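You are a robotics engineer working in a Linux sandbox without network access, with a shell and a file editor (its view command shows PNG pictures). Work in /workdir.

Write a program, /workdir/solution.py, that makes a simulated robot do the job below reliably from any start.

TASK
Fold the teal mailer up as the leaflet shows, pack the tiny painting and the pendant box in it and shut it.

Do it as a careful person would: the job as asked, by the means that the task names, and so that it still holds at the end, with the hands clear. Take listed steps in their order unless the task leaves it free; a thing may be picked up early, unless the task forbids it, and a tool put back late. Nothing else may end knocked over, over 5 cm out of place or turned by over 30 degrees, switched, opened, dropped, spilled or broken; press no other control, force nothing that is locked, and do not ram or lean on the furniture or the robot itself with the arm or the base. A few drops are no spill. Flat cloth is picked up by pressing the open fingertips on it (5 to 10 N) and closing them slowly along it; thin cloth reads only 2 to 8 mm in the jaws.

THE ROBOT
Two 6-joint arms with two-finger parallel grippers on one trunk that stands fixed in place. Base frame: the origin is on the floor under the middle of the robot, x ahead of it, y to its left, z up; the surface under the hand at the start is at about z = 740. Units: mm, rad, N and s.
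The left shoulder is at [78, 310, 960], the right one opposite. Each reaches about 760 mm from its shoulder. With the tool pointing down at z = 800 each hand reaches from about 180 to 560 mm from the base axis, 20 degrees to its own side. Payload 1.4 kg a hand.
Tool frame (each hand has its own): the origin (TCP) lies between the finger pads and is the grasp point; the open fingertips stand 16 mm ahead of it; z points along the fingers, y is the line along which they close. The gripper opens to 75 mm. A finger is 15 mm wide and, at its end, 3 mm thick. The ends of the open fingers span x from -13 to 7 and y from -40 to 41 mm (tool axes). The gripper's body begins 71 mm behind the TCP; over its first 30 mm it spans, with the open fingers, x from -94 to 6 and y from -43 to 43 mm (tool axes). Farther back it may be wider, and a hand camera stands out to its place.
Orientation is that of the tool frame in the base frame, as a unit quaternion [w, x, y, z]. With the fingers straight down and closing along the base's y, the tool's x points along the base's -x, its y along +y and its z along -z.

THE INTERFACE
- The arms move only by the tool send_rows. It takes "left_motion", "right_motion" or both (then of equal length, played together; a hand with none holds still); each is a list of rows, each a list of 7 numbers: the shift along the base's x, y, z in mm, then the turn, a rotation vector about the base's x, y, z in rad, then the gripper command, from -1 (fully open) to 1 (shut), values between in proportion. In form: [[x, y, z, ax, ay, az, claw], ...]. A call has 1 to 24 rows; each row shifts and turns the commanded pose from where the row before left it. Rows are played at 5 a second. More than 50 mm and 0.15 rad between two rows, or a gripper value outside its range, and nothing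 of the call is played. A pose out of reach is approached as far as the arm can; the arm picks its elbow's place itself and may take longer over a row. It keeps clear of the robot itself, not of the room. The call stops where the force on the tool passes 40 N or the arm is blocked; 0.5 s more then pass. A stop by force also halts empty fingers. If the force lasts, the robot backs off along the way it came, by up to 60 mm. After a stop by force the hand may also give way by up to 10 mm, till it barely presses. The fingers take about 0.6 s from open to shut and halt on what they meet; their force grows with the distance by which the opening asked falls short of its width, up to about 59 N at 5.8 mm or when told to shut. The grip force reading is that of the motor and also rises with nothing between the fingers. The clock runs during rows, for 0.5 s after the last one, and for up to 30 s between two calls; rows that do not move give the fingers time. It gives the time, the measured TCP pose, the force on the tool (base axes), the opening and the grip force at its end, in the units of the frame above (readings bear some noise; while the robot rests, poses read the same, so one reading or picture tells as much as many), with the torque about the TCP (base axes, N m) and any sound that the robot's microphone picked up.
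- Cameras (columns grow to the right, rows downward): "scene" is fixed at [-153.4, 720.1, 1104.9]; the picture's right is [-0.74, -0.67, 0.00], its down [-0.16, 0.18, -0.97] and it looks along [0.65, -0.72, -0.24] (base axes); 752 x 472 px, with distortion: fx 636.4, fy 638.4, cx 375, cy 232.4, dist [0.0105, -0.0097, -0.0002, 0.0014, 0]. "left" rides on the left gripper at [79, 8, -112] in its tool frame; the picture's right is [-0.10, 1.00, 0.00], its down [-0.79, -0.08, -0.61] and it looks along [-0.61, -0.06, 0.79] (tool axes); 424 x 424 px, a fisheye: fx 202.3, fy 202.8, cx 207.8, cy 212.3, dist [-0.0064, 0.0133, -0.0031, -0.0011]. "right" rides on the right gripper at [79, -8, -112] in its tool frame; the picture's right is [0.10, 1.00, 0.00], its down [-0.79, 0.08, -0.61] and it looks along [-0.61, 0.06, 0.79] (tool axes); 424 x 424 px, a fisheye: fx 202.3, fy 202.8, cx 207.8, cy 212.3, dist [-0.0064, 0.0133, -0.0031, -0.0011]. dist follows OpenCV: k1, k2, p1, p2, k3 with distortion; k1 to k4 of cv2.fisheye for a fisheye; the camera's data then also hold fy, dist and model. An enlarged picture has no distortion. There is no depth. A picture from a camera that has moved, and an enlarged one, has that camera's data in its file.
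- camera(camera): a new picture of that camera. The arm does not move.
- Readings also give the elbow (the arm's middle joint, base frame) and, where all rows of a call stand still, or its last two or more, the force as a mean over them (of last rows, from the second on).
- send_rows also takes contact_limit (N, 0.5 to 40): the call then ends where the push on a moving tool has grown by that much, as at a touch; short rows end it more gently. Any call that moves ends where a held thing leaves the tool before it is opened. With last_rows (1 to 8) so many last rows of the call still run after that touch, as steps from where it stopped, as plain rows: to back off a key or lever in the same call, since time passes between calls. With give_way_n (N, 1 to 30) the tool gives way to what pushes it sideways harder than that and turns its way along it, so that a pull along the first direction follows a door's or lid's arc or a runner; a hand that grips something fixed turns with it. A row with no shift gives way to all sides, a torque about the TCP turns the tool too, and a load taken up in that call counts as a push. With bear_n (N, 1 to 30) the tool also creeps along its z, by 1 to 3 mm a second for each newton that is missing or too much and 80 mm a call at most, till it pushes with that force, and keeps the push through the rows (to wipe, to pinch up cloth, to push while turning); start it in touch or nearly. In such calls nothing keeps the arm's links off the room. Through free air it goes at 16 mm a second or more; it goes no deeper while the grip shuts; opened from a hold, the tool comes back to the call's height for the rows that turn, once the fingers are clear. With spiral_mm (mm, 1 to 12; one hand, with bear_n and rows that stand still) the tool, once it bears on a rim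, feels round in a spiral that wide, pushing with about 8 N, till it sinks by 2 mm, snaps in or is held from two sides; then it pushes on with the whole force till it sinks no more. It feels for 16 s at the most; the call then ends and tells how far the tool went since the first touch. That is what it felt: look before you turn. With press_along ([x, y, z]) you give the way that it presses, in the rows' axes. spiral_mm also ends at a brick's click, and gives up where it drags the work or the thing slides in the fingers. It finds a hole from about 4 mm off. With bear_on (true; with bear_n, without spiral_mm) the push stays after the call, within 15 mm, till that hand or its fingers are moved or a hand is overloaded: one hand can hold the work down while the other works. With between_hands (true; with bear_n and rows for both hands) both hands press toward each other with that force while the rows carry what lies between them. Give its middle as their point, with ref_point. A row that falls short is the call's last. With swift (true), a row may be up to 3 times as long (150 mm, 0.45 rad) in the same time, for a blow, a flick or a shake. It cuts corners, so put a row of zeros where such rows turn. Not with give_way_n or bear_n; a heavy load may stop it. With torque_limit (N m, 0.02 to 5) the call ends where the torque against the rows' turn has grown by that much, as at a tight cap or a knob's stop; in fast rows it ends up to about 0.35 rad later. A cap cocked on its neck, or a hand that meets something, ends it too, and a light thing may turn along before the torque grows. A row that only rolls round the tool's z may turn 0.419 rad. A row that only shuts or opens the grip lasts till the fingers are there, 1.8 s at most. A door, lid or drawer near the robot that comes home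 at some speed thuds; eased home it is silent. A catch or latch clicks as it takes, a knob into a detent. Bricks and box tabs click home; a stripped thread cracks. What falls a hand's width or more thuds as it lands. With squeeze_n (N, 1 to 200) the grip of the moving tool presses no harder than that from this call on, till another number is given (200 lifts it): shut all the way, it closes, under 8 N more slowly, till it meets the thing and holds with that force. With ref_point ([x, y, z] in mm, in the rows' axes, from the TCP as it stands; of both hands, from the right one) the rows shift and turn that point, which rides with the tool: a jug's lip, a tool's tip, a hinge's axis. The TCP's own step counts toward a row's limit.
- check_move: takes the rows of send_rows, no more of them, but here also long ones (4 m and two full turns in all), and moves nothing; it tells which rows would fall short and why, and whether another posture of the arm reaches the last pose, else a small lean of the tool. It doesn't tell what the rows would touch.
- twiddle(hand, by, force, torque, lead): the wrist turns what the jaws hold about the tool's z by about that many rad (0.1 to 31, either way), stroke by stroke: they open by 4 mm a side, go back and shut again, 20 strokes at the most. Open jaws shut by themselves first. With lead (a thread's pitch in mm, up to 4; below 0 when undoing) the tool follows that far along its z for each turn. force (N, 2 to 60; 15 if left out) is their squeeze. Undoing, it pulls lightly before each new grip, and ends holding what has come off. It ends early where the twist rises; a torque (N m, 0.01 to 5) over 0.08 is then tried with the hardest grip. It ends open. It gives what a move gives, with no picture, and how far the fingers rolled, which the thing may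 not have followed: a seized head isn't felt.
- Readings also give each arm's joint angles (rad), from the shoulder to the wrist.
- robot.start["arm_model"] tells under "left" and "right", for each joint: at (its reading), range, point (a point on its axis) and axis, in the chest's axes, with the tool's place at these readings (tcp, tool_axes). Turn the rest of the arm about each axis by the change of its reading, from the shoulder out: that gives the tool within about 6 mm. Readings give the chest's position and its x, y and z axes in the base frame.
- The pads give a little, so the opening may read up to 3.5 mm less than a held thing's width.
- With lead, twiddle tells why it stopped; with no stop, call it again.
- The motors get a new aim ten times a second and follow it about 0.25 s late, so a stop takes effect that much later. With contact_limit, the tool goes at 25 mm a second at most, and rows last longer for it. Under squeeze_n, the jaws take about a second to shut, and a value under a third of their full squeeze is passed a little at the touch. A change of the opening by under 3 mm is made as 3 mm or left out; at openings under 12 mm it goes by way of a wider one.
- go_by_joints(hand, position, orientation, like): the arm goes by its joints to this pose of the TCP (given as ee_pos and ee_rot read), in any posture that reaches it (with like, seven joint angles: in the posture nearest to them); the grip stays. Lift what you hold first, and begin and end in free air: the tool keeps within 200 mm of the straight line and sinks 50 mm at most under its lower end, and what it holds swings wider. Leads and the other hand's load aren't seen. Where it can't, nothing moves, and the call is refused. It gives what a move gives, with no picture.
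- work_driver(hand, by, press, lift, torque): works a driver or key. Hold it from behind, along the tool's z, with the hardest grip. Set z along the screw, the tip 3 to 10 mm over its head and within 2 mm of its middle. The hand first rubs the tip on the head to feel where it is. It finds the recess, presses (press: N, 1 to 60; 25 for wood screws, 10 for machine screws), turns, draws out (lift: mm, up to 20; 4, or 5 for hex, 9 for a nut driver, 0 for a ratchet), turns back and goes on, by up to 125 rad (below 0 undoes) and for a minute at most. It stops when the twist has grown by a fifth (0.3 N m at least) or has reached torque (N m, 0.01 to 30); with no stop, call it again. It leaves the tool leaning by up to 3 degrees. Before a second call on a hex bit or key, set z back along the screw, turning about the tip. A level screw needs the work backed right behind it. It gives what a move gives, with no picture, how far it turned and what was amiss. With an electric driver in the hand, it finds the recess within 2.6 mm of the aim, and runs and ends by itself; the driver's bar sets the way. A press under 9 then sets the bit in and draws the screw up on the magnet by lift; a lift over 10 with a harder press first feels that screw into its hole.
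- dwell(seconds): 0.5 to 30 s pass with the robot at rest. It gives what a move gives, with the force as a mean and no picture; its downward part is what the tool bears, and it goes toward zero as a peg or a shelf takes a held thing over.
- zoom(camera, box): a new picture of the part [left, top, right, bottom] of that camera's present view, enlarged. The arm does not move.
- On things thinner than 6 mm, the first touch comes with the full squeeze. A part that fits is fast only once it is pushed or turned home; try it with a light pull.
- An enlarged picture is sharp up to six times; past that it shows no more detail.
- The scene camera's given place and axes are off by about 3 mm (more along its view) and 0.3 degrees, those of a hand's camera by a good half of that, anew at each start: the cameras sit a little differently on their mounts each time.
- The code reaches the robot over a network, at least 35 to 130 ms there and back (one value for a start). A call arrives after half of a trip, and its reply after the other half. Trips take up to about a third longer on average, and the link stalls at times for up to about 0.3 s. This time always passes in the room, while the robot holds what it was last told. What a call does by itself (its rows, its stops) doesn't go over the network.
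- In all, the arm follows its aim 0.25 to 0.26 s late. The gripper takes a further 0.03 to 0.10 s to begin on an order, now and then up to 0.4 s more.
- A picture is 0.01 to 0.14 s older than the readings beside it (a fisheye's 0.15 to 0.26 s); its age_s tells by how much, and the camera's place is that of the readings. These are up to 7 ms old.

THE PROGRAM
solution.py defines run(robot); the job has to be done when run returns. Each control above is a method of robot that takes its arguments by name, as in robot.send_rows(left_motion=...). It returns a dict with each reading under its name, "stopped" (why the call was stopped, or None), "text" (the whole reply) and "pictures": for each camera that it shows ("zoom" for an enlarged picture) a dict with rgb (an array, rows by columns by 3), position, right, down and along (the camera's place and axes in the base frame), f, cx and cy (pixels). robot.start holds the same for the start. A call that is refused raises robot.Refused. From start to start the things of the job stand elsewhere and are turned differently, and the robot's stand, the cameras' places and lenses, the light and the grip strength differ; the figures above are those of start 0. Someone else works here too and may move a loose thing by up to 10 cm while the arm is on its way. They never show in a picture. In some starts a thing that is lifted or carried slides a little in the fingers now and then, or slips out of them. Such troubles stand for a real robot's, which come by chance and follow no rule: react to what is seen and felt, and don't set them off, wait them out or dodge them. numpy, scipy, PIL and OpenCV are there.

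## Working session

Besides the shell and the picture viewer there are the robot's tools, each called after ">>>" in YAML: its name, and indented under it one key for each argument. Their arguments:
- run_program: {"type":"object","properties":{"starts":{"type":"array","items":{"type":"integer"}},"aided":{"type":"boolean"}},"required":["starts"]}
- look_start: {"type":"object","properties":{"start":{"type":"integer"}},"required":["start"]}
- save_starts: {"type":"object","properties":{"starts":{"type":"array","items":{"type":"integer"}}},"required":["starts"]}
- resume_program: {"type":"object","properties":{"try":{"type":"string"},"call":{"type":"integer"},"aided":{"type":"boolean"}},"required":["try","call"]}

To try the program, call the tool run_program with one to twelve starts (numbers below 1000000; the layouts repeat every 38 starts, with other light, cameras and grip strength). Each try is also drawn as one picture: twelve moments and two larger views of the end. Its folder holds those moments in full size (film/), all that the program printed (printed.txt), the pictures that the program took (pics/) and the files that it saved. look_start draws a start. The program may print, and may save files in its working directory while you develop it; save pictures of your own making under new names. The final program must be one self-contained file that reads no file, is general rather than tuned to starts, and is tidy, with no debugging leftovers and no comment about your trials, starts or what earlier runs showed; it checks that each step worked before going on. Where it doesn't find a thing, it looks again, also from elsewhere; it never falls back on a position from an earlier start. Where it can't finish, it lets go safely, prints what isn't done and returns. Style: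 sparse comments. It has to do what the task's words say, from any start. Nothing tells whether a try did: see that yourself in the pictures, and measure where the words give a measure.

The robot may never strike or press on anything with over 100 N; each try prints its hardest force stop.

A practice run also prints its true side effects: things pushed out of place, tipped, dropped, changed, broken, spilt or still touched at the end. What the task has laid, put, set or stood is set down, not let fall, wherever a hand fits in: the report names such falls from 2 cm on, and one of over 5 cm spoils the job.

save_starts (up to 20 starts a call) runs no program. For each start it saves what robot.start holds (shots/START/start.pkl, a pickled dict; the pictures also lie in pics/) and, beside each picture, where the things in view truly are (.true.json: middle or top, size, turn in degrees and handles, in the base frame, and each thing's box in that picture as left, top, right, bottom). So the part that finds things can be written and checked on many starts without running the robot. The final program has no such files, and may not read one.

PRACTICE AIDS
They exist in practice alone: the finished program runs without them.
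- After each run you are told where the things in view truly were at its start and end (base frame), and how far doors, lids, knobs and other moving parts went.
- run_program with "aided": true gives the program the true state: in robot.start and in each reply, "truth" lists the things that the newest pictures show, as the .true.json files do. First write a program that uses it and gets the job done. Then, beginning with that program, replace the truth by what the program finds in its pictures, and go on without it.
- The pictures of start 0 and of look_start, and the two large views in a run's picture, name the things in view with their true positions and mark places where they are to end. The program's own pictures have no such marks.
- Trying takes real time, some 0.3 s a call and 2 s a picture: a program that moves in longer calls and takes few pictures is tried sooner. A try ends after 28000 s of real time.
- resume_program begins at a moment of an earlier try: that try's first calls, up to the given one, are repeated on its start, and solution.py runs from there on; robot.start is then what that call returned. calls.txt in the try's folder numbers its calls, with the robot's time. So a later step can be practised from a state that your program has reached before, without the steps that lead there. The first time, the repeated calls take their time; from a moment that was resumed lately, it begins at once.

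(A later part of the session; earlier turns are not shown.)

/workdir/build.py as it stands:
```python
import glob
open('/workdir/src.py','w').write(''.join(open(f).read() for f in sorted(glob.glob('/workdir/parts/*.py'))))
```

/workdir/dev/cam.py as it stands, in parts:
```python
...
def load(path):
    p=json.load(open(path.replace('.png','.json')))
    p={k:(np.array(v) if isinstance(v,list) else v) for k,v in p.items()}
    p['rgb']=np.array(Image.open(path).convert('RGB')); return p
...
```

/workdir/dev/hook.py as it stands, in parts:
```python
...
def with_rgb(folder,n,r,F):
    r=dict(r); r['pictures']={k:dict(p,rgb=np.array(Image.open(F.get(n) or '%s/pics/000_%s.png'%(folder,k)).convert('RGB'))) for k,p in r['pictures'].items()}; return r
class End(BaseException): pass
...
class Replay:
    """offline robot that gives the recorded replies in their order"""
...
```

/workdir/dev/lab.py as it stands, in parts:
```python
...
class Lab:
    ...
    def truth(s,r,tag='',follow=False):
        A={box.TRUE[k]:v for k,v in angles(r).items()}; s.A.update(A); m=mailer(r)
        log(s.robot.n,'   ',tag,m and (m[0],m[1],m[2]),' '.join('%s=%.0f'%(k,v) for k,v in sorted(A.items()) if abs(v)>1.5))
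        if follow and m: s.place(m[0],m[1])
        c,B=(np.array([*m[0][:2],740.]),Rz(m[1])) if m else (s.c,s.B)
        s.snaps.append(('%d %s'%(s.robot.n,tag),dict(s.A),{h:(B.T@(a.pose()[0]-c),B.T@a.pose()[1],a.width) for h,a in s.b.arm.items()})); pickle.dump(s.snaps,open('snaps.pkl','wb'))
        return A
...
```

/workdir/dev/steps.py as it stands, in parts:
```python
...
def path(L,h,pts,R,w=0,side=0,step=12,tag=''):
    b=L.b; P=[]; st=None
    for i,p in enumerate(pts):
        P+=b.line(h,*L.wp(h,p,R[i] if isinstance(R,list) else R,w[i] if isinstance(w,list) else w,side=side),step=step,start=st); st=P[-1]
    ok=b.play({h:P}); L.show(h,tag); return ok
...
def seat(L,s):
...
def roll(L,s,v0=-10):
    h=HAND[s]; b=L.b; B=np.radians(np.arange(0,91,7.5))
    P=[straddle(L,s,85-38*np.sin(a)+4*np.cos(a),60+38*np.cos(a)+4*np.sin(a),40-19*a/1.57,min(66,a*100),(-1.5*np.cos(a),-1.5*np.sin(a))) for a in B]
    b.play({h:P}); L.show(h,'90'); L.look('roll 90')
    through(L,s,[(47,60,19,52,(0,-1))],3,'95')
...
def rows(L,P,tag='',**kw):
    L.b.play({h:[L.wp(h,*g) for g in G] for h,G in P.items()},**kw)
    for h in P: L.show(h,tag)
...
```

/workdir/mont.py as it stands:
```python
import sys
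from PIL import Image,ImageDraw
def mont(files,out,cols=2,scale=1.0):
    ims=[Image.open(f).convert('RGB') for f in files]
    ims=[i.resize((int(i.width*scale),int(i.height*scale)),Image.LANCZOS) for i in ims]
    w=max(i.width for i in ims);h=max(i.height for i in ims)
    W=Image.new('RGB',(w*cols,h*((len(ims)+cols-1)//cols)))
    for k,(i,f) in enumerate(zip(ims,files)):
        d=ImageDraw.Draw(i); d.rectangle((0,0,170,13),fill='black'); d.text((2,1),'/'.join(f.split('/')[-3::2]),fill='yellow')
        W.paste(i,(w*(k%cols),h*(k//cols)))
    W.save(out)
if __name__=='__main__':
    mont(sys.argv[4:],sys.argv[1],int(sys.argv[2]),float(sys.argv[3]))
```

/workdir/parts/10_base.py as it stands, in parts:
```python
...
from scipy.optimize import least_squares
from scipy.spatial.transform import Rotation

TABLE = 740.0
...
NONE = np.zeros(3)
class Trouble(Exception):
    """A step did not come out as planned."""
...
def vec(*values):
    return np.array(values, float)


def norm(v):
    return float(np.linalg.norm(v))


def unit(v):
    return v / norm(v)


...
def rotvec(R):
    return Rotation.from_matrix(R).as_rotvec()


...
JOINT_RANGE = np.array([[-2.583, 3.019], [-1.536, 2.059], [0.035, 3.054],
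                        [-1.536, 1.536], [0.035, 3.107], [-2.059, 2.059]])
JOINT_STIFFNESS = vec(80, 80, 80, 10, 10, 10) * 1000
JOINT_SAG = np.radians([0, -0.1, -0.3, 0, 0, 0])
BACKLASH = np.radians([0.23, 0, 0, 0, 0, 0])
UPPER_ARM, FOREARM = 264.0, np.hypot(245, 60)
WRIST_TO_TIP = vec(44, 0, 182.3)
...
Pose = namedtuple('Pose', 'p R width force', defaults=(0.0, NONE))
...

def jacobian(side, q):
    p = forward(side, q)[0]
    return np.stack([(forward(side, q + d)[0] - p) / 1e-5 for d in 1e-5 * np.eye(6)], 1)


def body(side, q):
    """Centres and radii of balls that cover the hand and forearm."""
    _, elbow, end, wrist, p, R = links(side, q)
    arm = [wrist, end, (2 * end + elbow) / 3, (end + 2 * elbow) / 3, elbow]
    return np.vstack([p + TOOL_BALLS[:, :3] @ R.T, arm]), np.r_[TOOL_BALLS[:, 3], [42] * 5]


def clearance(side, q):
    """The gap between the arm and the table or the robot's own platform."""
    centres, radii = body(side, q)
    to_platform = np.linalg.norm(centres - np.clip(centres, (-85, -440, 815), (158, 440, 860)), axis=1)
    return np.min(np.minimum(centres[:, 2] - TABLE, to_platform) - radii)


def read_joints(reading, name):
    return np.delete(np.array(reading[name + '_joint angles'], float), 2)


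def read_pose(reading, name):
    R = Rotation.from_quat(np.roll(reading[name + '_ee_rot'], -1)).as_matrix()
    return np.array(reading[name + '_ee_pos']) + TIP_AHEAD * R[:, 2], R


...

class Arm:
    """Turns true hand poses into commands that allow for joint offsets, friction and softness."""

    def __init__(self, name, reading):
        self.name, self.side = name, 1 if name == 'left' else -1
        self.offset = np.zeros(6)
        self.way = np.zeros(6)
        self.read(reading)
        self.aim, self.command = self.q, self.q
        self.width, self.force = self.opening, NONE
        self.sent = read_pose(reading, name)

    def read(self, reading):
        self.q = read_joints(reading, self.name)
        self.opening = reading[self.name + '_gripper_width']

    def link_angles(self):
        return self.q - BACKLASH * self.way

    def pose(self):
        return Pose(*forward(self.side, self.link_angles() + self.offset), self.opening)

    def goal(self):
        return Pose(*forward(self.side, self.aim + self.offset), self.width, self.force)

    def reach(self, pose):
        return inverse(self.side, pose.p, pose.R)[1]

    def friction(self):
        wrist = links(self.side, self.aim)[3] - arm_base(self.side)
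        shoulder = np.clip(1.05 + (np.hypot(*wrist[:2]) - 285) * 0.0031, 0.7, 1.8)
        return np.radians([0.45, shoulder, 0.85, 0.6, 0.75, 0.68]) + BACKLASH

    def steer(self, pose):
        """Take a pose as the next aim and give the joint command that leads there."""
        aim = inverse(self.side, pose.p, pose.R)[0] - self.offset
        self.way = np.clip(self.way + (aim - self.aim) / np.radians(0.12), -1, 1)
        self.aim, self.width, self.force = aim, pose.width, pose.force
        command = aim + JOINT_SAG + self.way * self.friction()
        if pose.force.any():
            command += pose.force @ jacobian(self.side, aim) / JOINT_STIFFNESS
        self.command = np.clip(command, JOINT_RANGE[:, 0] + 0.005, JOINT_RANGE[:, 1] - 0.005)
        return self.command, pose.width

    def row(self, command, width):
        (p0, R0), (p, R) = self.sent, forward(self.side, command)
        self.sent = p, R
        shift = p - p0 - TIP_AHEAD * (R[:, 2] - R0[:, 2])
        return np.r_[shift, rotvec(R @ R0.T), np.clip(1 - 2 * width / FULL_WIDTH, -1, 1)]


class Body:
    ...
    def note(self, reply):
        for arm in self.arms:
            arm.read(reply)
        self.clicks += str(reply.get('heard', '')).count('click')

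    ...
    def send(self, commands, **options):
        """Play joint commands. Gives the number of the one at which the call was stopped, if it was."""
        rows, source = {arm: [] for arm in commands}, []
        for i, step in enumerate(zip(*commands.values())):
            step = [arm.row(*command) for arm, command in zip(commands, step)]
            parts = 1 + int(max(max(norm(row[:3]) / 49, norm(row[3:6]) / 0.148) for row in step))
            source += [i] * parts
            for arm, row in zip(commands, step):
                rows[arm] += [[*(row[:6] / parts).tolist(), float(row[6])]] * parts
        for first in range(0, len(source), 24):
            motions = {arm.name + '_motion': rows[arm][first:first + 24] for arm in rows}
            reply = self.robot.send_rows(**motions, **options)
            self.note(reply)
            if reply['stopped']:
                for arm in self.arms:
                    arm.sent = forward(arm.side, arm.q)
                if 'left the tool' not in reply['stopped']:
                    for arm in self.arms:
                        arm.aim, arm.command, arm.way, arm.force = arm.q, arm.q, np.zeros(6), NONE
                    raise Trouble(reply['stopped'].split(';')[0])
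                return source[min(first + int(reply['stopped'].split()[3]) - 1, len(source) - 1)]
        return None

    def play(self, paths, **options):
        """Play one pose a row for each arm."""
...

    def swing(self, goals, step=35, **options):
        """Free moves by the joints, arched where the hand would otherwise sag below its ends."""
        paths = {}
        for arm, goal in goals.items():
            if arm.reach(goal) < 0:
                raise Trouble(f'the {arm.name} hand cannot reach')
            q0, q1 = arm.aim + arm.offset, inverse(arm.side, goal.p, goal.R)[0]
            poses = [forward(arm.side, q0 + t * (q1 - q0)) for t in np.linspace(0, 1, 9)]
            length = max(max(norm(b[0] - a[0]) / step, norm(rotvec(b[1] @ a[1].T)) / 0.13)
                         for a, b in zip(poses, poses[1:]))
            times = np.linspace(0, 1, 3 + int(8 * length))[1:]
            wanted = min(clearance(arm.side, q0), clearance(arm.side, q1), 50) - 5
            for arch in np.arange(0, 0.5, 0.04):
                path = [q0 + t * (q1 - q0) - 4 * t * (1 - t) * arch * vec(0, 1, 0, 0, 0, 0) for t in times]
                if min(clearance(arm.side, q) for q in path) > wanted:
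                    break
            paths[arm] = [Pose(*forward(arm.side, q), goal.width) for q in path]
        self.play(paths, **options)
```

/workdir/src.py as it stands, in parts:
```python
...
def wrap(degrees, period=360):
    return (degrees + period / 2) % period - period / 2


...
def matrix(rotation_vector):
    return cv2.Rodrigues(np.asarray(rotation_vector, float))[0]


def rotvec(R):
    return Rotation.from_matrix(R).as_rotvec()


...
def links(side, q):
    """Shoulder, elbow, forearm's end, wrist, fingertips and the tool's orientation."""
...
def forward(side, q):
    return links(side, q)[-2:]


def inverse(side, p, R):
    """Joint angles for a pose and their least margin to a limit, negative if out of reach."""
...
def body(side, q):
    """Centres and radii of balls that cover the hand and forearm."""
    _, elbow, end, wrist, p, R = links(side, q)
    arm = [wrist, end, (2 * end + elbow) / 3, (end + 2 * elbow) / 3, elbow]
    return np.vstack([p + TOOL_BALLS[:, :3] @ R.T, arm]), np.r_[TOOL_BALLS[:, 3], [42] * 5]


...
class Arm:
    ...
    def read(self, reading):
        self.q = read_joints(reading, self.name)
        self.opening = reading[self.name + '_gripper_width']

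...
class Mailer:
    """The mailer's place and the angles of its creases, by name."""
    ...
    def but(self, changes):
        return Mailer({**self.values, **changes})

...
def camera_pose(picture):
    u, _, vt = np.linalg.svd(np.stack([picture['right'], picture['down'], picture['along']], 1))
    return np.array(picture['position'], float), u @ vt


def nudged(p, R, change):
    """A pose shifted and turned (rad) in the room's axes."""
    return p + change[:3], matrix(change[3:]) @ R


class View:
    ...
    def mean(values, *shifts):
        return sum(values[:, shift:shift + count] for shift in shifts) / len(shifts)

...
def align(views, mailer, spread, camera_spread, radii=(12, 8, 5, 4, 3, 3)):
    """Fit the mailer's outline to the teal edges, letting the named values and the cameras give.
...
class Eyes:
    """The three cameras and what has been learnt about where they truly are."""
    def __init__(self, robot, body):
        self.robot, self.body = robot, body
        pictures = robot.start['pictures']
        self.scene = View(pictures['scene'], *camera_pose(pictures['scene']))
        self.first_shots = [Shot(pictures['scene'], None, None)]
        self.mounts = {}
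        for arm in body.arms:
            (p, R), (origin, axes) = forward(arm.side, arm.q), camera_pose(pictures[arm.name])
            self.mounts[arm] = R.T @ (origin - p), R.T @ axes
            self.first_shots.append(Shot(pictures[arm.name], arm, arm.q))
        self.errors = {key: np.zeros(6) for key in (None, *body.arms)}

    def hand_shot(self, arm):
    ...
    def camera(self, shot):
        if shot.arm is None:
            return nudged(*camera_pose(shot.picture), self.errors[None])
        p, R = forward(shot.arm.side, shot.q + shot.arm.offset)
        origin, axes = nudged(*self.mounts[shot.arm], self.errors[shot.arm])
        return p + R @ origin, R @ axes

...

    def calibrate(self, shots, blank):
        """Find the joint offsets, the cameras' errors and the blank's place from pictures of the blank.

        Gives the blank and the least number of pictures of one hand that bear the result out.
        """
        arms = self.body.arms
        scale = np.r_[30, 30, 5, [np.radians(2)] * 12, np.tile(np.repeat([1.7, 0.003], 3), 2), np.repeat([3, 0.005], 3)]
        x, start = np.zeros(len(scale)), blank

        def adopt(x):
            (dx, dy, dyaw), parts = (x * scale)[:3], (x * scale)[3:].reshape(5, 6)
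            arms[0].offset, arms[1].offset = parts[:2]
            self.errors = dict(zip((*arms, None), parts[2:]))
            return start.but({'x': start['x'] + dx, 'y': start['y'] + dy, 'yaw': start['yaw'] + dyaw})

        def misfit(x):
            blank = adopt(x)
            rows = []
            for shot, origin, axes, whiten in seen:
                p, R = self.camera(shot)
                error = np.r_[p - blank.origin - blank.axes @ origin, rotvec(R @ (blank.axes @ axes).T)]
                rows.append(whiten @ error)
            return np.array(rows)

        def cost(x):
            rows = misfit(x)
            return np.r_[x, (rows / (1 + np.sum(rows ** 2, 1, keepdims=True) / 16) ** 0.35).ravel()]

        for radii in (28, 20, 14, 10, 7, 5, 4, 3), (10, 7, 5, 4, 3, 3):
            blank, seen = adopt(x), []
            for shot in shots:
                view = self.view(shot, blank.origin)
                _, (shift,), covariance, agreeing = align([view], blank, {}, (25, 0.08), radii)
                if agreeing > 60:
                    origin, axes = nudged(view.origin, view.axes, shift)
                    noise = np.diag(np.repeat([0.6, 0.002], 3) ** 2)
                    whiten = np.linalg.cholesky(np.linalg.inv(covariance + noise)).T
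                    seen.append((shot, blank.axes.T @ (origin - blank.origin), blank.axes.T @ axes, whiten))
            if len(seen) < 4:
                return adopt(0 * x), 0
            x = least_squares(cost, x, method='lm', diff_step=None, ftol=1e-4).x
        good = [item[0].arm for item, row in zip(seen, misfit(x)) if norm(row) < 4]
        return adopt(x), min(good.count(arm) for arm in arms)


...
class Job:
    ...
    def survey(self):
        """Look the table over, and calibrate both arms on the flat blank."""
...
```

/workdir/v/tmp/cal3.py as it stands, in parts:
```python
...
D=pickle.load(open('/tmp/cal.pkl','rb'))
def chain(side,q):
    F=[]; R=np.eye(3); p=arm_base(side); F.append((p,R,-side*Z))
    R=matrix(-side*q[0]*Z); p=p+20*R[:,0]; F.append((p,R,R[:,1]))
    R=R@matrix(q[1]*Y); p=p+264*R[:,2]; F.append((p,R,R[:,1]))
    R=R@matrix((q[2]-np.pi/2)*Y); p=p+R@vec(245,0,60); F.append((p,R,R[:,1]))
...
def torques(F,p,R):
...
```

View /tmp/fr.png

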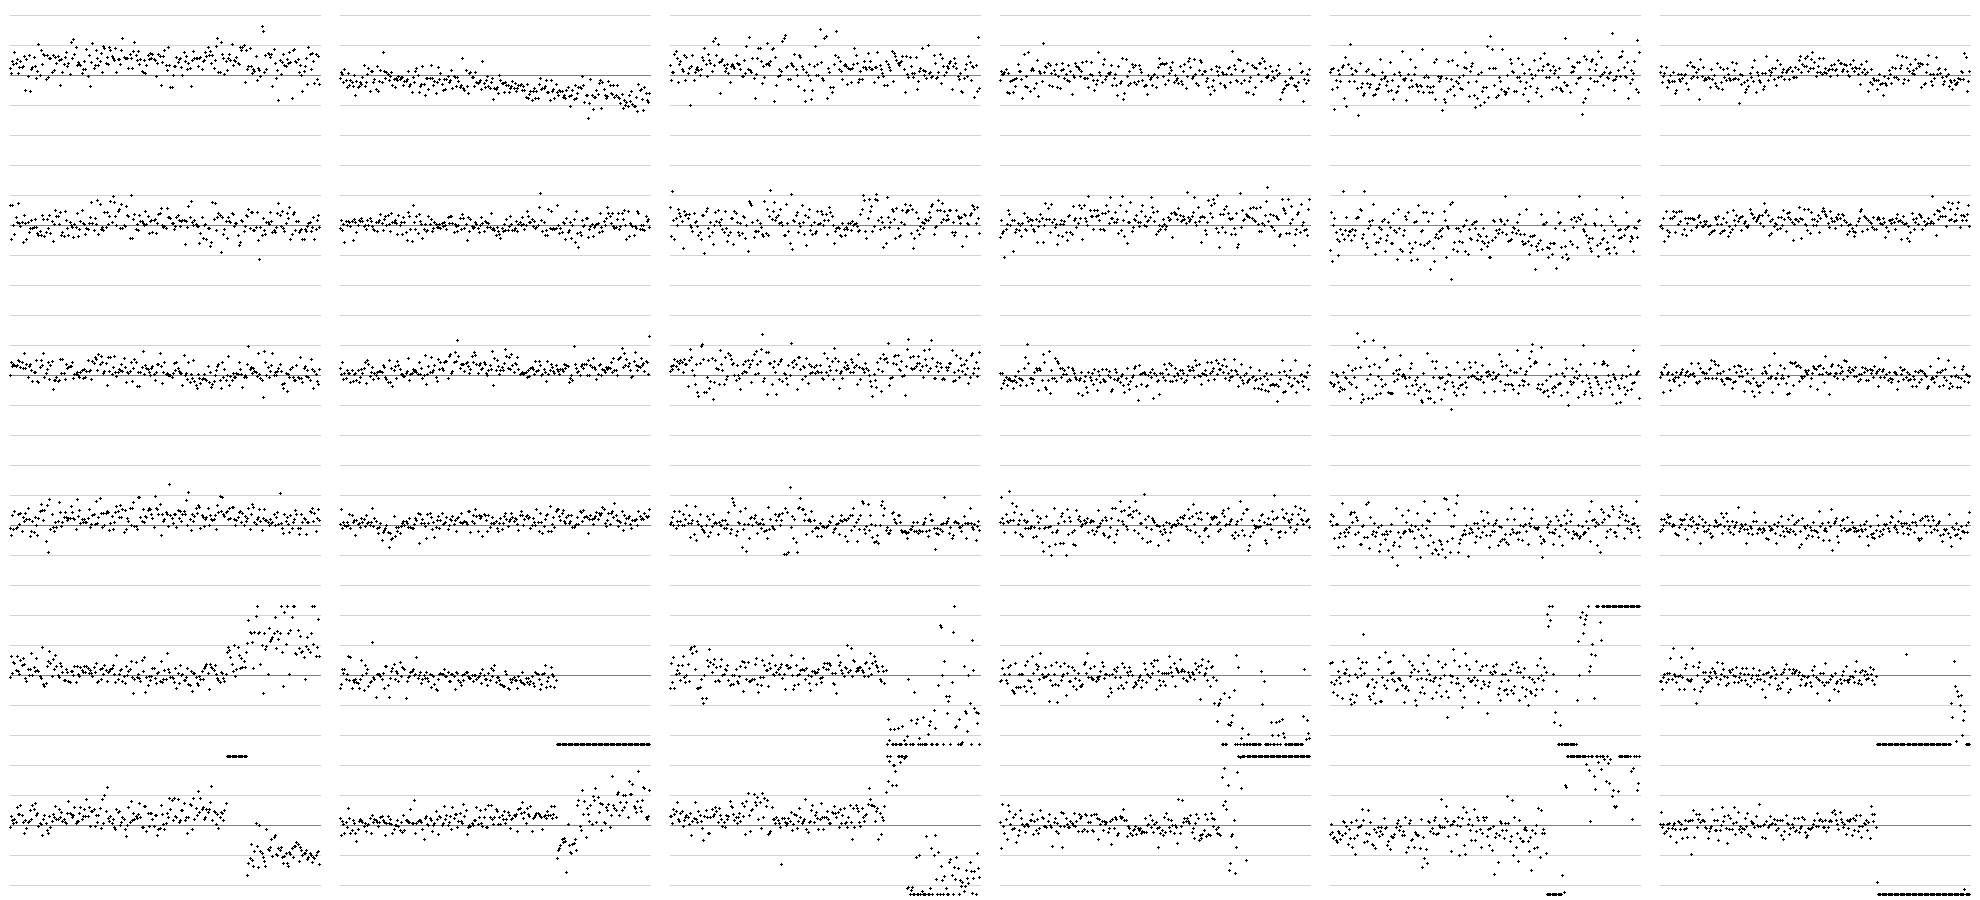

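```bash
cd /workdir && cat > /tmp/fr3.py <<'EOF'
import sys; sys.path[:0]=['/workdir/dev','/workdir']
from src import *; import pickle,glob
from PIL import Image, ImageDraw
np.set_printoptions(precision=2,suppress=True,linewidth=200)
exec(open('/tmp/cal3.py').read().split('def feats')[0].split("'rb'))\n",1)[1])
B=np.array([.4,.95,.75,.8,1.0,.85]); S=np.array([.8,1.3,1.1,2,2,2.5]); D=[]
for d in('5','43','38'):
  for h,side in(('left',1),('right',-1)):
    T=[t[h] for t in pickle.load(open('runs/065_start%s/fr.pkl'%d,'rb'))][:178 if d=='38' else None]; P=[]
    for a,b in zip(T,T[1:]):
        q0=a.get('q2',a['q']); x=np.degrees(b['c'][-1]-q0); y=np.degrees(b['c'][-1]-b['q']); e=y-B*np.tanh(x/S)
        p,R=forward(side,b['c'][-1]); p2,R2=forward(side,b['c'][-1]-np.radians(e)); P.append(np.r_[p-16*R[:,2]-p2+16*R2[:,2],rotvec(R@R2.T)])
    P=ndimage.gaussian_filter1d(np.array(P),20,axis=0,mode='reflect'); P-=P[:10].mean(0)
    for a,b,dr in zip(T,T[1:],P):
        p,R=forward(side,b['c'][-1]); R2=matrix(-dr[3:])@R; c=inverse(side,p-16*R[:,2]-dr[:3]+16*R2[:,2],R2)[0]; q0=a.get('q2',a['q'])
        D.append(dict(x=np.degrees(c-q0),v=np.degrees(b['c'][-1]-a['c'][-1])/len(b['c']),e=np.degrees(c-b['q']),e2=np.degrees(c-b.get('q2',np.nan*c)),tau=torques(*chain(side,c)),side=side,c=c,k=d+h,n=len(b['c'])))
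pickle.dump(D,open('/tmp/fr.pkl','wb'))
A={k:np.array([d[k] for d in D]) for k in D[0]}
for j in range(6):
    x,v,e,e2,tau=[A[k][:,j] for k in('x','v','e','e2','tau')]; m=np.abs(x)>2.5; s=np.sign(x); print('joint',j+1,'tau',tau.mean().round(2),tau.std().round(2))
    for lo,hi in((0,.3),(.3,.6),(.6,1),(1,2),(2,3),(3,6)):
        k=m&(np.abs(v)>lo)&(np.abs(v)<hi)
        if k.sum()<8: continue
        M=np.c_[s,np.ones(len(s)),s*(np.abs(tau)-np.abs(tau).mean()),tau-tau.mean()][k]; c=np.linalg.lstsq(M,e[k],rcond=None)[0]; k2=k&np.isfinite(e2)
        print('  v',lo,hi,k.sum(),c,'sd',np.std(e[k]-M@c).round(2),'dwell',np.mean((s*(e2-e))[k2]).round(2),np.std((s*(e2-e))[k2]).round(2))
    print('  per arm',[(np.polyfit(s[m&(A['k']==k)],e[m&(A['k']==k)],1)) for k in np.unique(A['k'])])
EOF
python3 /tmp/fr3.py
```

```text
joint 1 tau 0.0 0.0
  v 0 0.3 27 [0.45 0.01 0.   0.  ] sd 0.19 dwell -0.08 0.07
  v 0.3 0.6 92 [0.4  0.01 0.   0.  ] sd 0.16 dwell -0.03 0.06
  v 0.6 1 108 [0.4  0.05 0.   0.  ] sd 0.16 dwell -0.04 0.06
  v 1 2 183 [0.37 0.01 0.   0.  ] sd 0.2 dwell -0.03 0.06
  v 2 3 121 [ 0.31 -0.01  0.    0.  ] sd 0.22 dwell -0.02 0.04
  v 3 6 159 [ 0.26 -0.02  0.    0.  ] sd 0.22 dwell -0.04 0.06
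  per arm [array([0.26, 0.1 ]), array([ 0.39, -0.01]), array([ 0.36, -0.14]), array([ 0.34, -0.01]), array([0.34, 0.12]), array([0.35, 0.02])]
joint 2 tau 5.81 1.92
  v 0 0.3 58 [ 0.98  0.01  0.09 -0.06] sd 0.21 dwell -0.03 0.04
  v 0.3 0.6 99 [ 0.95 -0.06  0.13 -0.  ] sd 0.26 dwell -0.03 0.06
  v 0.6 1 118 [ 0.92 -0.01  0.14  0.01] sd 0.28 dwell -0.04 0.07
  v 1 2 192 [ 0.93 -0.01  0.12 -0.02] sd 0.27 dwell -0.05 0.08
  v 2 3 123 [0.85 0.01 0.11 0.01] sd 0.25 dwell -0.04 0.07
  v 3 6 126 [0.79 0.01 0.08 0.01] sd 0.26 dwell -0.03 0.06
  per arm [array([0.93, 0.04]), array([ 0.91, -0.04]), array([0.74, 0.11]), array([0.91, 0.06]), array([0.95, 0.22]), array([ 0.9 , -0.22])]
joint 3 tau 4.56 0.71
  v 0 0.3 51 [ 0.89 -0.15  0.18 -0.02] sd 0.3 dwell -0.06 0.06
  v 0.3 0.6 108 [ 0.73 -0.18  0.15 -0.02] sd 0.35 dwell -0.07 0.09
  v 0.6 1 133 [ 0.8  -0.21  0.15 -0.02] sd 0.34 dwell -0.05 0.07
  v 1 2 181 [ 0.83 -0.17  0.16 -0.03] sd 0.37 dwell -0.08 0.09
  v 2 3 95 [ 0.74 -0.16  0.11  0.01] sd 0.38 dwell -0.07 0.1
  v 3 6 109 [ 0.67 -0.14  0.1   0.  ] sd 0.39 dwell -0.05 0.05
  per arm [array([ 0.68, -0.13]), array([ 0.77, -0.24]), array([ 0.79, -0.35]), array([ 0.76, -0.1 ]), array([ 0.81, -0.55]), array([0.74, 0.16])]
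joint 4 tau 0.2 0.49
  v 0 0.3 60 [0.69 0.01 0.06 0.12] sd 0.27 dwell -0.09 0.1
  v 0.3 0.6 86 [ 0.8  -0.05  0.3   0.05] sd 0.34 dwell -0.05 0.09
  v 0.6 1 91 [0.78 0.03 0.36 0.1 ] sd 0.3 dwell -0.16 0.15
  v 1 2 199 [0.9  0.05 0.2  0.06] sd 0.32 dwell -0.29 0.21
  v 2 3 116 [ 1.07 -0.    0.29  0.07] sd 0.38 dwell -0.42 0.21
  v 3 6 147 [ 1.16 -0.03  0.23  0.17] sd 0.38 dwell -0.57 0.26
  per arm [array([ 0.98, -0.11]), array([ 0.88, -0.02]), array([0.9 , 0.11]), array([ 0.9 , -0.07]), array([0.94, 0.19]), array([ 0.97, -0.18])]
joint 5 tau 0.07 0.35
  v 0 0.3 47 [ 0.87 -0.08  0.81 -0.2 ] sd 0.15 dwell -0.09 0.09
  v 0.3 0.6 91 [ 0.89 -0.05  0.72 -0.22] sd 0.18 dwell -0.1 0.07
  v 0.6 1 104 [ 0.99 -0.09  0.61 -0.13] sd 0.17 dwell -0.18 0.13
  v 1 2 209 [ 1.07 -0.08  0.72 -0.25] sd 0.17 dwell -0.3 0.13
  v 2 3 132 [ 1.23 -0.05  0.8  -0.14] sd 0.23 dwell -0.41 0.17
  v 3 6 145 [ 1.44 -0.1   0.7  -0.28] sd 0.27 dwell -0.7 0.24
  per arm [array([ 1.14, -0.17]), array([1.13, 0.07]), array([ 1.03, -0.15]), array([ 1.23, -0.09]), array([ 1.09, -0.06]), array([ 1.19, -0.05])]
joint 6 tau 0.0 0.04
  v 0 0.3 41 [ 0.61  0.01 -3.49 -0.13] sd 0.24 dwell -0.04 0.05
  v 0.3 0.6 88 [ 0.66 -0.01  0.62 -0.73] sd 0.2 dwell -0.1 0.1
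  v 0.6 1 118 [0.74 0.01 1.13 0.34] sd 0.29 dwell -0.21 0.17
  v 1 2 208 [ 0.85 -0.01  0.48 -0.47] sd 0.29 dwell -0.3 0.13
  v 2 3 121 [1.01 0.02 1.17 0.12] sd 0.26 dwell -0.48 0.2
  v 3 6 184 [ 1.19 -0.02 -1.48  0.49] sd 0.32 dwell -0.68 0.24
  per arm [array([0.99, 0.06]), array([0.91, 0.05]), array([ 0.83, -0.15]), array([0.92, 0.03]), array([0.86, 0.08]), array([ 0.96, -0.06])]
```

```bash
cd /workdir && cat > /tmp/fr4.py <<'EOF'
import sys; sys.path[:0]=['/workdir/dev','/workdir']
from src import *; import pickle
np.set_printoptions(precision=2,suppress=True,linewidth=200)
D=pickle.load(open('/tmp/fr.pkl','rb')); A={k:np.array([d[k] for d in D]) for k in D[0]}
def basis(side,q):
    def z(q):
        s,e,n,w,p,R=links(side,q); return np.r_[e[2],n[2],w[2],R[2,0]*100,R[2,2]*100]*9.81/1000
    return np.array([(z(q+d)-z(q))/1e-5 for d in 1e-5*np.eye(6)])
G=np.array([basis(d['side'],d['c']) for d in D]); ks,inv=np.unique(A['k'],return_inverse=True); s=np.sign(A['x']); m=np.abs(A['x'])>2.5; kp=np.array([80,80,80,10,10,10])
def res(x,out=False):
    tau=G@x[:5]; c,lag,b=x[5:11],x[11:17],x[17:].reshape(6,6); r=A['e']-b[inv]-s*(c+np.degrees(.13*np.abs(tau)/kp))-lag*A['v']
    return (r,tau) if out else (r*m).ravel()
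f=least_squares(res,np.r_[1.1,.5,1.45,.1,.65,[.4]*6,np.zeros(42)],loss='soft_l1',f_scale=.3); x=f.x; r,tau=res(x,True)
print('mass',x[:5],'c',x[5:11],'lag',x[11:17]); print(x[17:].reshape(6,6)); print('sd',[r[m[:,j],j].std().round(2) for j in range(6)],'tau',np.abs(tau).mean(0))
for j in range(6):
    o=[]
    for lo,hi in((0,.3),(.3,.6),(.6,1),(1,1.5),(1.5,2.5),(2.5,4),(4,8),(8,40)):
        k=(np.abs(A['x'][:,j])>lo)&(np.abs(A['x'][:,j])<hi); o.append('%.2f/%.2f'%((r*s)[k,j].mean(),r[k,j].std()))
    print(j+1,o)
print(np.corrcoef((r*m).T))
EOF
python3 /tmp/fr4.py
```

```text
mass [0.39 2.78 0.32 0.01 0.68] c [0.43 0.16 0.15 0.51 0.62 0.59] lag [-0.04 -0.04 -0.03  0.13  0.16  0.17]
[[ 0.13 -0.   -0.12 -0.14 -0.13  0.09]
 [-0.01 -0.08 -0.23  0.02  0.04  0.08]
 [-0.14  0.05 -0.34  0.16 -0.15 -0.16]
 [-0.01  0.01 -0.08 -0.05 -0.09  0.02]
 [ 0.11  0.16 -0.53  0.25 -0.05  0.1 ]
 [ 0.01 -0.24  0.16 -0.18 -0.04 -0.09]]
sd [np.float64(0.18), np.float64(0.23), np.float64(0.29), np.float64(0.31), np.float64(0.2), np.float64(0.26)] tau [0.   8.47 7.05 0.23 0.31 0.  ]
1 ['-0.35/0.36', '-0.21/0.24', '-0.05/0.14', '-0.02/0.17', '-0.02/0.16', '0.01/0.18', '-0.00/0.17', '-0.01/0.18']
2 ['-0.86/0.90', '-0.61/0.65', '-0.23/0.33', '-0.03/0.20', '0.01/0.22', '-0.01/0.23', '-0.00/0.22', '0.02/0.25']
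3 ['-0.78/0.76', '-0.49/0.54', '-0.16/0.31', '-0.06/0.26', '-0.04/0.28', '-0.01/0.28', '0.00/0.29', '0.03/0.30']
4 ['-0.60/0.64', '-0.37/0.47', '-0.19/0.33', '-0.09/0.29', '-0.08/0.28', '-0.02/0.30', '0.02/0.32', '0.03/0.31']
5 ['-0.70/0.73', '-0.54/0.59', '-0.32/0.37', '-0.12/0.21', '-0.07/0.20', '-0.05/0.20', '-0.01/0.18', '0.04/0.21']
6 ['-0.52/0.56', '-0.34/0.40', '-0.14/0.25', '-0.12/0.27', '-0.06/0.24', '-0.06/0.24', '-0.00/0.27', '0.05/0.26']
[[ 1.    0.    0.04 -0.04  0.1   0.28]
 [ 0.    1.   -0.28  0.17 -0.09 -0.07]
 [ 0.04 -0.28  1.   -0.31  0.04  0.02]
 [-0.04  0.17 -0.31  1.   -0.   -0.06]
 [ 0.1  -0.09  0.04 -0.    1.    0.12]
 [ 0.28 -0.07  0.02 -0.06  0.12  1.  ]]
```

```bash
cd /workdir
python3 - <<'EOF'
import re
s=open('/workdir/parts/10_base.py').read()
s=s.replace("from scipy.spatial.transform import Rotation\n","")
s=s.replace("    return Rotation.from_matrix(R).as_rotvec()","    return cv2.Rodrigues(R)[0].ravel()")
s=s.replace("""JOINT_SAG = np.radians([0, -0.1, -0.3, 0, 0, 0])
BACKLASH = np.radians([0.23, 0, 0, 0, 0, 0])
""","""JOINT_FRICTION, LOAD_FRICTION = np.radians([0.43, 0.16, 0.15, 0.51, 0.62, 0.59]), 0.13
JOINT_SAG = np.radians([0, 0, -0.2, 0, 0, 0])
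BACKLASH = np.radians([0.12, 0.07, 0.02, 0.07, 0.1, 0.12])
# An arm's errors: joint offsets, the hand's tilt, the wrist's shift and its gradient, the camera's seat.
USUAL_ERROR = np.r_[np.radians([0, 0.2, 0.25, 0.55, 0, 0, 0, -0.8, 0]), 1, 1.3, 2.7,
                    1.5, -0.9, -4.6, 0, 1, 1.2, 2.2, 0.9, 1.5, 1.2, 0, -1.2, 0, 0, 0]
ERROR_SPREAD = np.r_[np.radians([0.2, 0.2, 0.2, 1.5, 1.5, 1.5, 0.2, 0.4, 0.05]), 5.4, 3.8, 1,
                     [0.75] * 9, [1.7] * 3, [0.0035] * 3]
""")
a=s.index("def jacobian"); b=s.index("def body")
s=s[:a]+'''def torques(side, q, force):
    """The joint torques that carry the arm, and those that push the fingertips with a force."""
    def work(q):
        _, elbow, end, wrist, p, R = links(side, q)
        return vec((3.8 * elbow + 27.3 * end + 3.1 * wrist + 667 * R[:, 2])[2], force @ p)

    return (np.array([work(q + d) for d in 1e-5 * np.eye(6)]) - work(q)).T / 1e-5


'''+s[b:]
s=s.replace("""    R = Rotation.from_quat(np.roll(reading[name + '_ee_rot'], -1)).as_matrix()
""","""    w, *axis = reading[name + '_ee_rot']
    R = matrix(2 * np.arctan2(norm(axis), w) * unit(vec(*axis)))
""")
a=s.index("class Arm:"); b=s.index("    def row(self")
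s=s[:a]+'''class Arm:
    """Turns true hand poses into commands that allow for the arm's errors, friction and softness."""

    def __init__(self, name, reading):
        self.name, self.side = name, 1 if name == 'left' else -1
        self.error = USUAL_ERROR
        self.read(reading)
        self.width = self.opening
        self.rest()
        self.sent = read_pose(reading, name)

    def read(self, reading):
        self.q = read_joints(reading, self.name)
        self.opening = reading[self.name + '_gripper_width']

    def rest(self):
        self.aim, self.command, self.way, self.force = self.q, self.q, np.zeros(6), NONE

    def distortion(self):
        """The hand's tilt, and the matrix and shift that take the wrist to where it truly is."""
        mirror = vec(1, self.side, 1)
        gradient = self.error[12:21].reshape(3, 3) / 200
        shift = mirror * (self.error[9:12] - gradient @ vec(300, 200, 1000))
        return matrix(self.error[6:9] * mirror * self.side), np.eye(3) + gradient * np.outer(mirror, mirror), shift

    def place(self, q):
        tilt, stretch, shift = self.distortion()
        *_, wrist, _, R = links(self.side, q + self.error[:6])
        return stretch @ wrist + shift + tilt @ R @ WRIST_TO_TIP, tilt @ R

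    def joints(self, pose):
        tilt, stretch, shift = self.distortion()
        wrist, R = np.linalg.solve(stretch, pose.p - pose.R @ WRIST_TO_TIP - shift), tilt.T @ pose.R
        q, margin = inverse(self.side, wrist + R @ WRIST_TO_TIP, R)
        return q - self.error[:6], margin

    def reach(self, pose):
        return self.joints(pose)[1]

    def link_angles(self):
        return self.q - BACKLASH * self.way

    def pose(self):
        return Pose(*self.place(self.link_angles()), self.opening)

    def goal(self):
        return Pose(*self.place(self.aim), self.width, self.force)

    def steer(self, pose):
        """Take a pose as the next aim and give the joint command that leads there."""
        aim = self.joints(pose)[0]
        self.way = np.clip(self.way + (aim - self.aim) / np.radians(0.12), -1, 1)
        self.aim, self.width, self.force = aim, pose.width, pose.force
        weight, push = torques(self.side, aim, pose.force) / JOINT_STIFFNESS
        friction = JOINT_FRICTION + LOAD_FRICTION * np.abs(weight + push)
        command = aim + JOINT_SAG + push + self.way * (friction + BACKLASH)
        self.command = np.clip(command, JOINT_RANGE[:, 0] + 0.005, JOINT_RANGE[:, 1] - 0.005)
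        return self.command, pose.width

    def trim(self):
        """In free air, take up the drift between the robot's commanded place and the sum of the rows."""
        miss = links(self.side, self.link_angles())[3] - links(self.side, self.aim)[3]
        self.sent = self.sent[0] + 0.2 * miss + 0.6 * (miss - np.clip(miss, -4, 4)), self.sent[1]

'''+s[b:]
s=s.replace("""            self.note(reply)
            if reply['stopped']:""","""            self.note(reply)
            for arm in commands:
                if arm.name + ' hand out of reach' in reply['text'] and first + 24 >= len(source):
                    arm.sent = forward(arm.side, arm.q + arm.command - arm.aim)
            if reply['stopped']:""")
s=s.replace("""                        arm.aim, arm.command, arm.way, arm.force = arm.q, arm.q, np.zeros(6), NONE
""","""                        arm.rest()
""")
a=s.index("    def swing(")
s=s[:a]+'''    def swing(self, goals, step=35, **options):
        """Free moves by the joints, arched where the hand would otherwise sag below its ends."""
        paths = {}
        for arm, goal in goals.items():
            q0, (q1, margin) = arm.aim, arm.joints(goal)
            if margin < 0:
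                raise Trouble(f'the {arm.name} hand cannot reach')
            poses = [arm.place(q0 + t * (q1 - q0)) for t in np.linspace(0, 1, 9)]
            length = max(max(norm(b[0] - a[0]) / step, norm(rotvec(b[1] @ a[1].T)) / 0.13)
                         for a, b in zip(poses, poses[1:]))
            times = np.linspace(0, 1, 3 + int(8 * length))[1:]
            wanted = min(clearance(arm.side, q0), clearance(arm.side, q1), 50) - 5
            for arch in np.arange(0, 0.5, 0.04):
                path = [q0 + t * (q1 - q0) - 4 * t * (1 - t) * arch * vec(0, 1, 0, 0, 0, 0) for t in times]
                if min(clearance(arm.side, q) for q in path) > wanted:
                    break
            paths[arm] = [Pose(*arm.place(q), goal.width) for q in path]
        self.play(paths, **options)
        for arm in goals:
            arm.trim()
'''
open('/workdir/parts/10_base.py','w').write(s)
h=open('/workdir/dev/hook.py').read()
h=h.replace("r=dict(r); r['pictures']={k:dict(p,rgb=","r=dict(r,text=''); r['pictures']={k:dict(p,rgb=")
open('/workdir/dev/hook.py','w').write(h)
EOF
python3 - <<'EOF'
import sys; sys.path[:0]=['/workdir/dev','/workdir']
import hook,glob
for d in sorted(glob.glob('/workdir/runs/064_*')):
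    seen={}
    for n,name,kw,r in hook.read(d):
        for t in r.get('truth') or []:
            if t['name'] in('teal mailer','tiny painting','pendant box'):
                v=(tuple(t['centre'][:2]),t['yaw'])
                if not seen.get(t['name']) or seen[t['name']][-1][1:]!=v: seen.setdefault(t['name'],[]).append((n,*v))
    print(d[-2:],{k:v for k,v in seen.items() if len(v)>1}, n)
EOF
grep -h "out of reach" /workdir/runs/0*/log.txt | head -3
```

```text
38 {} 37
39 {} 37
40 {} 37
41 {} 111
42 {} 37
43 {} 74
44 {} 37
45 {} 37
46 {} 37
47 {} 37
48 {} 111
49 {} 37
194 TEXT right hand out of reach, approached as far as the arm can: row 5 (row 5: the arm would meet the robot's body; short by 10.0 mm and 0.035 rad)
266 TEXT left hand out of reach, approached as far as the arm can: row 17 (row 17: the arm would meet the other arm; short by 3.0 mm and 0.052 rad)
266 TEXT right hand out of reach, approached as far as the arm can: row 17 (row 17: the arm would meet the other arm; short by 2.0 mm and 0.052 rad)
```

```bash
cd /workdir && python3 - <<'EOF'
s=open('/workdir/parts/40_eyes.py').read()
s=s.replace("        self.errors = {key: np.zeros(6) for key in (None, *body.arms)}\n","        self.scene_error = np.zeros(6)\n")
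s=s.replace("""            return nudged(*camera_pose(shot.picture), self.errors[None])
        p, R = forward(shot.arm.side, shot.q + shot.arm.offset)
        origin, axes = nudged(*self.mounts[shot.arm], self.errors[shot.arm])
""","""            return nudged(*camera_pose(shot.picture), self.scene_error)
        p, R = shot.arm.place(shot.q)
        origin, axes = nudged(*self.mounts[shot.arm], shot.arm.error[21:])
""")
a=s.index("    def calibrate")
s=s[:a]+'''    def calibrate(self, shots, blank):
        """Find the errors of the arms and cameras, and the blank's place, from pictures of the blank.

        Gives the blank and the least number of pictures of one hand that bear the result out.
        """
        arms = self.body.arms
        scale = np.r_[30, 30, 5, np.repeat([3, 0.005], 3), ERROR_SPREAD, ERROR_SPREAD]
        x, start = np.zeros(len(scale)), blank

        def adopt(x):
            (dx, dy, dyaw), self.scene_error, *errors = np.split(x * scale, [3, 9, 9 + len(ERROR_SPREAD)])
            for arm, error in zip(arms, errors):
                arm.error = USUAL_ERROR + error
            return start.but({'x': start['x'] + dx, 'y': start['y'] + dy, 'yaw': start['yaw'] + dyaw})

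        def misfit(x):
            blank = adopt(x)
            base, flat = blank.origin, blank.axes
            rows = []
            for shot, origin, axes, whiten in seen:
                p, R = self.camera(shot)
                rows.append(whiten @ np.r_[p - base - flat @ origin, rotvec(R @ (flat @ axes).T)])
            return np.array(rows)

        for radii in (28, 20, 14, 10, 7, 5, 4, 3), (12, 8, 5, 4, 3, 3), (7, 5, 4, 3, 3):
            blank, seen = adopt(x), []
            for shot in shots:
                view = self.view(shot, blank.origin)
                _, (shift,), covariance, agreeing = align([view], blank, {}, (25, 0.08), radii)
                if agreeing > 60:
                    origin, axes = nudged(view.origin, view.axes, shift)
                    noise = 0.4 * covariance + np.diag(np.repeat([0.5, 0.002], 3) ** 2)
                    whiten = np.linalg.cholesky(np.linalg.inv(noise)).T
                    seen.append((shot, blank.axes.T @ (origin - blank.origin), blank.axes.T @ axes, whiten))
            if len(seen) < 4:
                return adopt(0 * x), 0
            rows = misfit(x)
            J = np.stack([(misfit(x + d) - rows) / 0.01 for d in 0.01 * np.eye(len(x))], -1)
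            x0 = x
            for tolerance in 100, 30, 10, 6, 4, 4, 4:
                weights = 1 / (1 + np.sum((rows + J @ (x - x0)) ** 2, 1) / tolerance ** 2)
                H = np.eye(len(x)) + np.einsum('s,sri,srj->ij', weights, J, J)
                x = np.linalg.solve(H, np.einsum('s,sri,sr->i', weights, J, J @ x0 - rows))
        self.misfits = np.linalg.norm(misfit(x), axis=1)
        good = [item[0].arm for item, row in zip(seen, misfit(x)) if norm(row) < 5]
        return adopt(x), min(good.count(arm) for arm in arms)
'''
open('/workdir/parts/40_eyes.py','w').write(s)
EOF
python3 build.py; cat > /tmp/cal9.py <<'EOF'
import sys; sys.path[:0]=['/workdir/dev','/workdir']
import src as S, hook, numpy as np, glob, pickle, time
from src import *
for d in sorted(glob.glob('/workdir/runs/064_*')):
    R=hook.Replay(d); job=S.Job(R); box={}
    def cal(self,shots,blank,_c=S.Eyes.calibrate):
        t=time.time(); b,sup=_c(self,shots,blank); box.update(shots=shots,b=b,sup=sup,t=time.time()-t,b0=blank); raise hook.End()
    job.eyes.calibrate=cal.__get__(job.eyes)
    try: job.survey()
    except hook.End: pass
    m=R.truth['teal mailer']; T=Mailer({'x':m['centre'][0],'y':m['centre'][1],'yaw':m['yaw']}); b=box['b']; b0=box['b0']
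    print(d[-2:],box['sup'],round(box['t'],1),np.array([b0['x']-T['x'],b0['y']-T['y'],wrap(b0['yaw']-T['yaw'])]),np.array([b['x']-T['x'],b['y']-T['y'],wrap(b['yaw']-T['yaw'])]),job.eyes.misfits)
EOF
python3 /tmp/cal9.py
```

```text
38 10 5.3 [ 6.  -7.   0.5] [ 0.8  0.6 -0.2] [4.9 3.  1.7 1.6 1.5 0.6 2.5 0.9 2.2 2.1 2.6 1.  1.8 2.8 0.8 1.3 1.9 1.6 2.  1.4 0.6 1.3 0.5]
39 10 5.5 [1.5 4.3 0. ] [ 0.  -0.6  0.1] [0.9 3.2 2.7 1.4 2.2 0.4 1.  2.1 1.9 1.7 1.7 1.6 0.5 1.1 1.3 1.6 1.3 2.5 1.  1.4 1.1 1.3 0.4]
40 9 6.3 [-10.3   5.5  -0.5] [ 4.8 -4.6 -0.4] [ 3.1  3.9  2.5 10.5  3.7  0.7  2.4  1.1  1.7  1.3  1.1  1.7  2.   1.3  2.4  2.1  2.   2.4  1.7  1.3  2.2  1.1  0.5]
41 10 5.7 [ 3.5 -7.7 -1. ] [ 0.2  2.7 -0.3] [1.4 4.  2.3 2.8 1.6 0.4 1.7 0.7 1.4 1.4 2.8 2.1 1.3 1.8 1.5 0.8 1.3 1.2 1.7 1.  1.9 1.5 0.6]
42 9 5.1 [ -7.5 -10.7   0. ] [5.1 3.2 0. ] [1.7 2.4 1.9 5.  1.5 0.6 1.2 0.7 1.4 2.7 1.9 1.9 1.1 1.9 1.5 2.3 1.4 1.7 1.9 2.6 1.6 3.7 0.5]
43 9 5.1 [18.7  5.5 -2.5] [-0.1 -0.5 -0. ] [ 1.4  2.4  2.1 16.3  8.8  0.4  1.1  1.1  1.4  1.9  2.3  1.4  1.6  1.5  1.8  1.4  2.   2.   1.5  1.6  2.1  1.2  0.5]
44 10 5.1 [-6.  -1.  -1.5] [ 3.5 -3.  -0.4] [2.4 1.8 2.6 3.  0.8 0.7 1.8 0.9 1.7 2.5 2.3 2.  1.4 1.6 1.5 2.6 1.6 2.6 1.1 1.1 2.6 0.4 0.5]
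45 9 5.1 [ 2.5 -4.3  1. ] [ 1.3  1.3 -0.1] [4.9 2.7 2.6 6.1 2.2 0.5 1.7 0.7 2.4 1.9 1.8 1.8 2.3 1.8 0.9 1.2 1.9 2.1 2.9 1.7 1.7 1.8 0.5]
46 10 5.2 [-20.   -4.    0.5] [0.3 3.1 0.4] [1.4 2.8 2.1 2.8 3.6 0.3 1.1 1.5 1.2 2.5 2.7 1.1 1.6 2.6 2.9 2.9 1.9 2.5 1.4 2.6 1.4 2.7 0.4]
47 10 5.7 [ 2.7 -4.5  0.5] [-2.1  0.2 -0.4] [4.1 4.1 3.8 2.3 4.  0.5 1.7 1.  1.5 2.  3.3 1.6 1.2 1.4 1.4 1.2 2.  1.9 1.6 2.2 2.3 2.5 0.4]
48 9 5.2 [-8.3 -3.5 -2. ] [ 0.1 -1.7  0.6] [2.  1.4 2.9 7.8 2.4 0.7 1.  1.6 1.7 1.9 1.7 1.2 1.4 2.4 1.5 1.4 2.  1.9 1.5 1.7 2.5 3.1 0.6]
49 10 6.0 [-6.  -1.   0.5] [-1.4 -1.2  0.2] [2.3 1.8 2.  1.2 1.2 0.6 1.1 1.2 1.5 1.5 2.2 1.2 1.7 1.5 1.1 1.7 1.9 2.  1.3 2.  1.8 1.6 0.6]
```

```bash
cd /workdir && ls runs/064_start41/pics | grep png | head -30 | tr '\n' ' '; d=runs/064_start41/pics; python3 mont.py /tmp/m.png 4 1 $d/000_left.png $d/000_right.png $(ls $d/*.png | grep -v 000_ | head -2) runs/064_start38/pics/000_left.png runs/064_start38/pics/000_right.png $(ls runs/064_start38/pics/*.png | grep -v 000_ | head -2)
```

```text
000_left.png 000_right.png 000_scene.png 002_left.png 003_right.png 004_zoom.png 008_left.png 009_right.png 012_left.png 013_right.png 017_left.png 018_right.png 021_left.png 022_right.png 026_left.png 027_right.png 030_left.png 031_right.png 035_left.png 036_right.png 039_left.png 040_right.png 041_zoom.png 044_left.png 045_right.png 046_zoom.png 049_left.png 050_right.png 054_left.png 055_right.png 
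```

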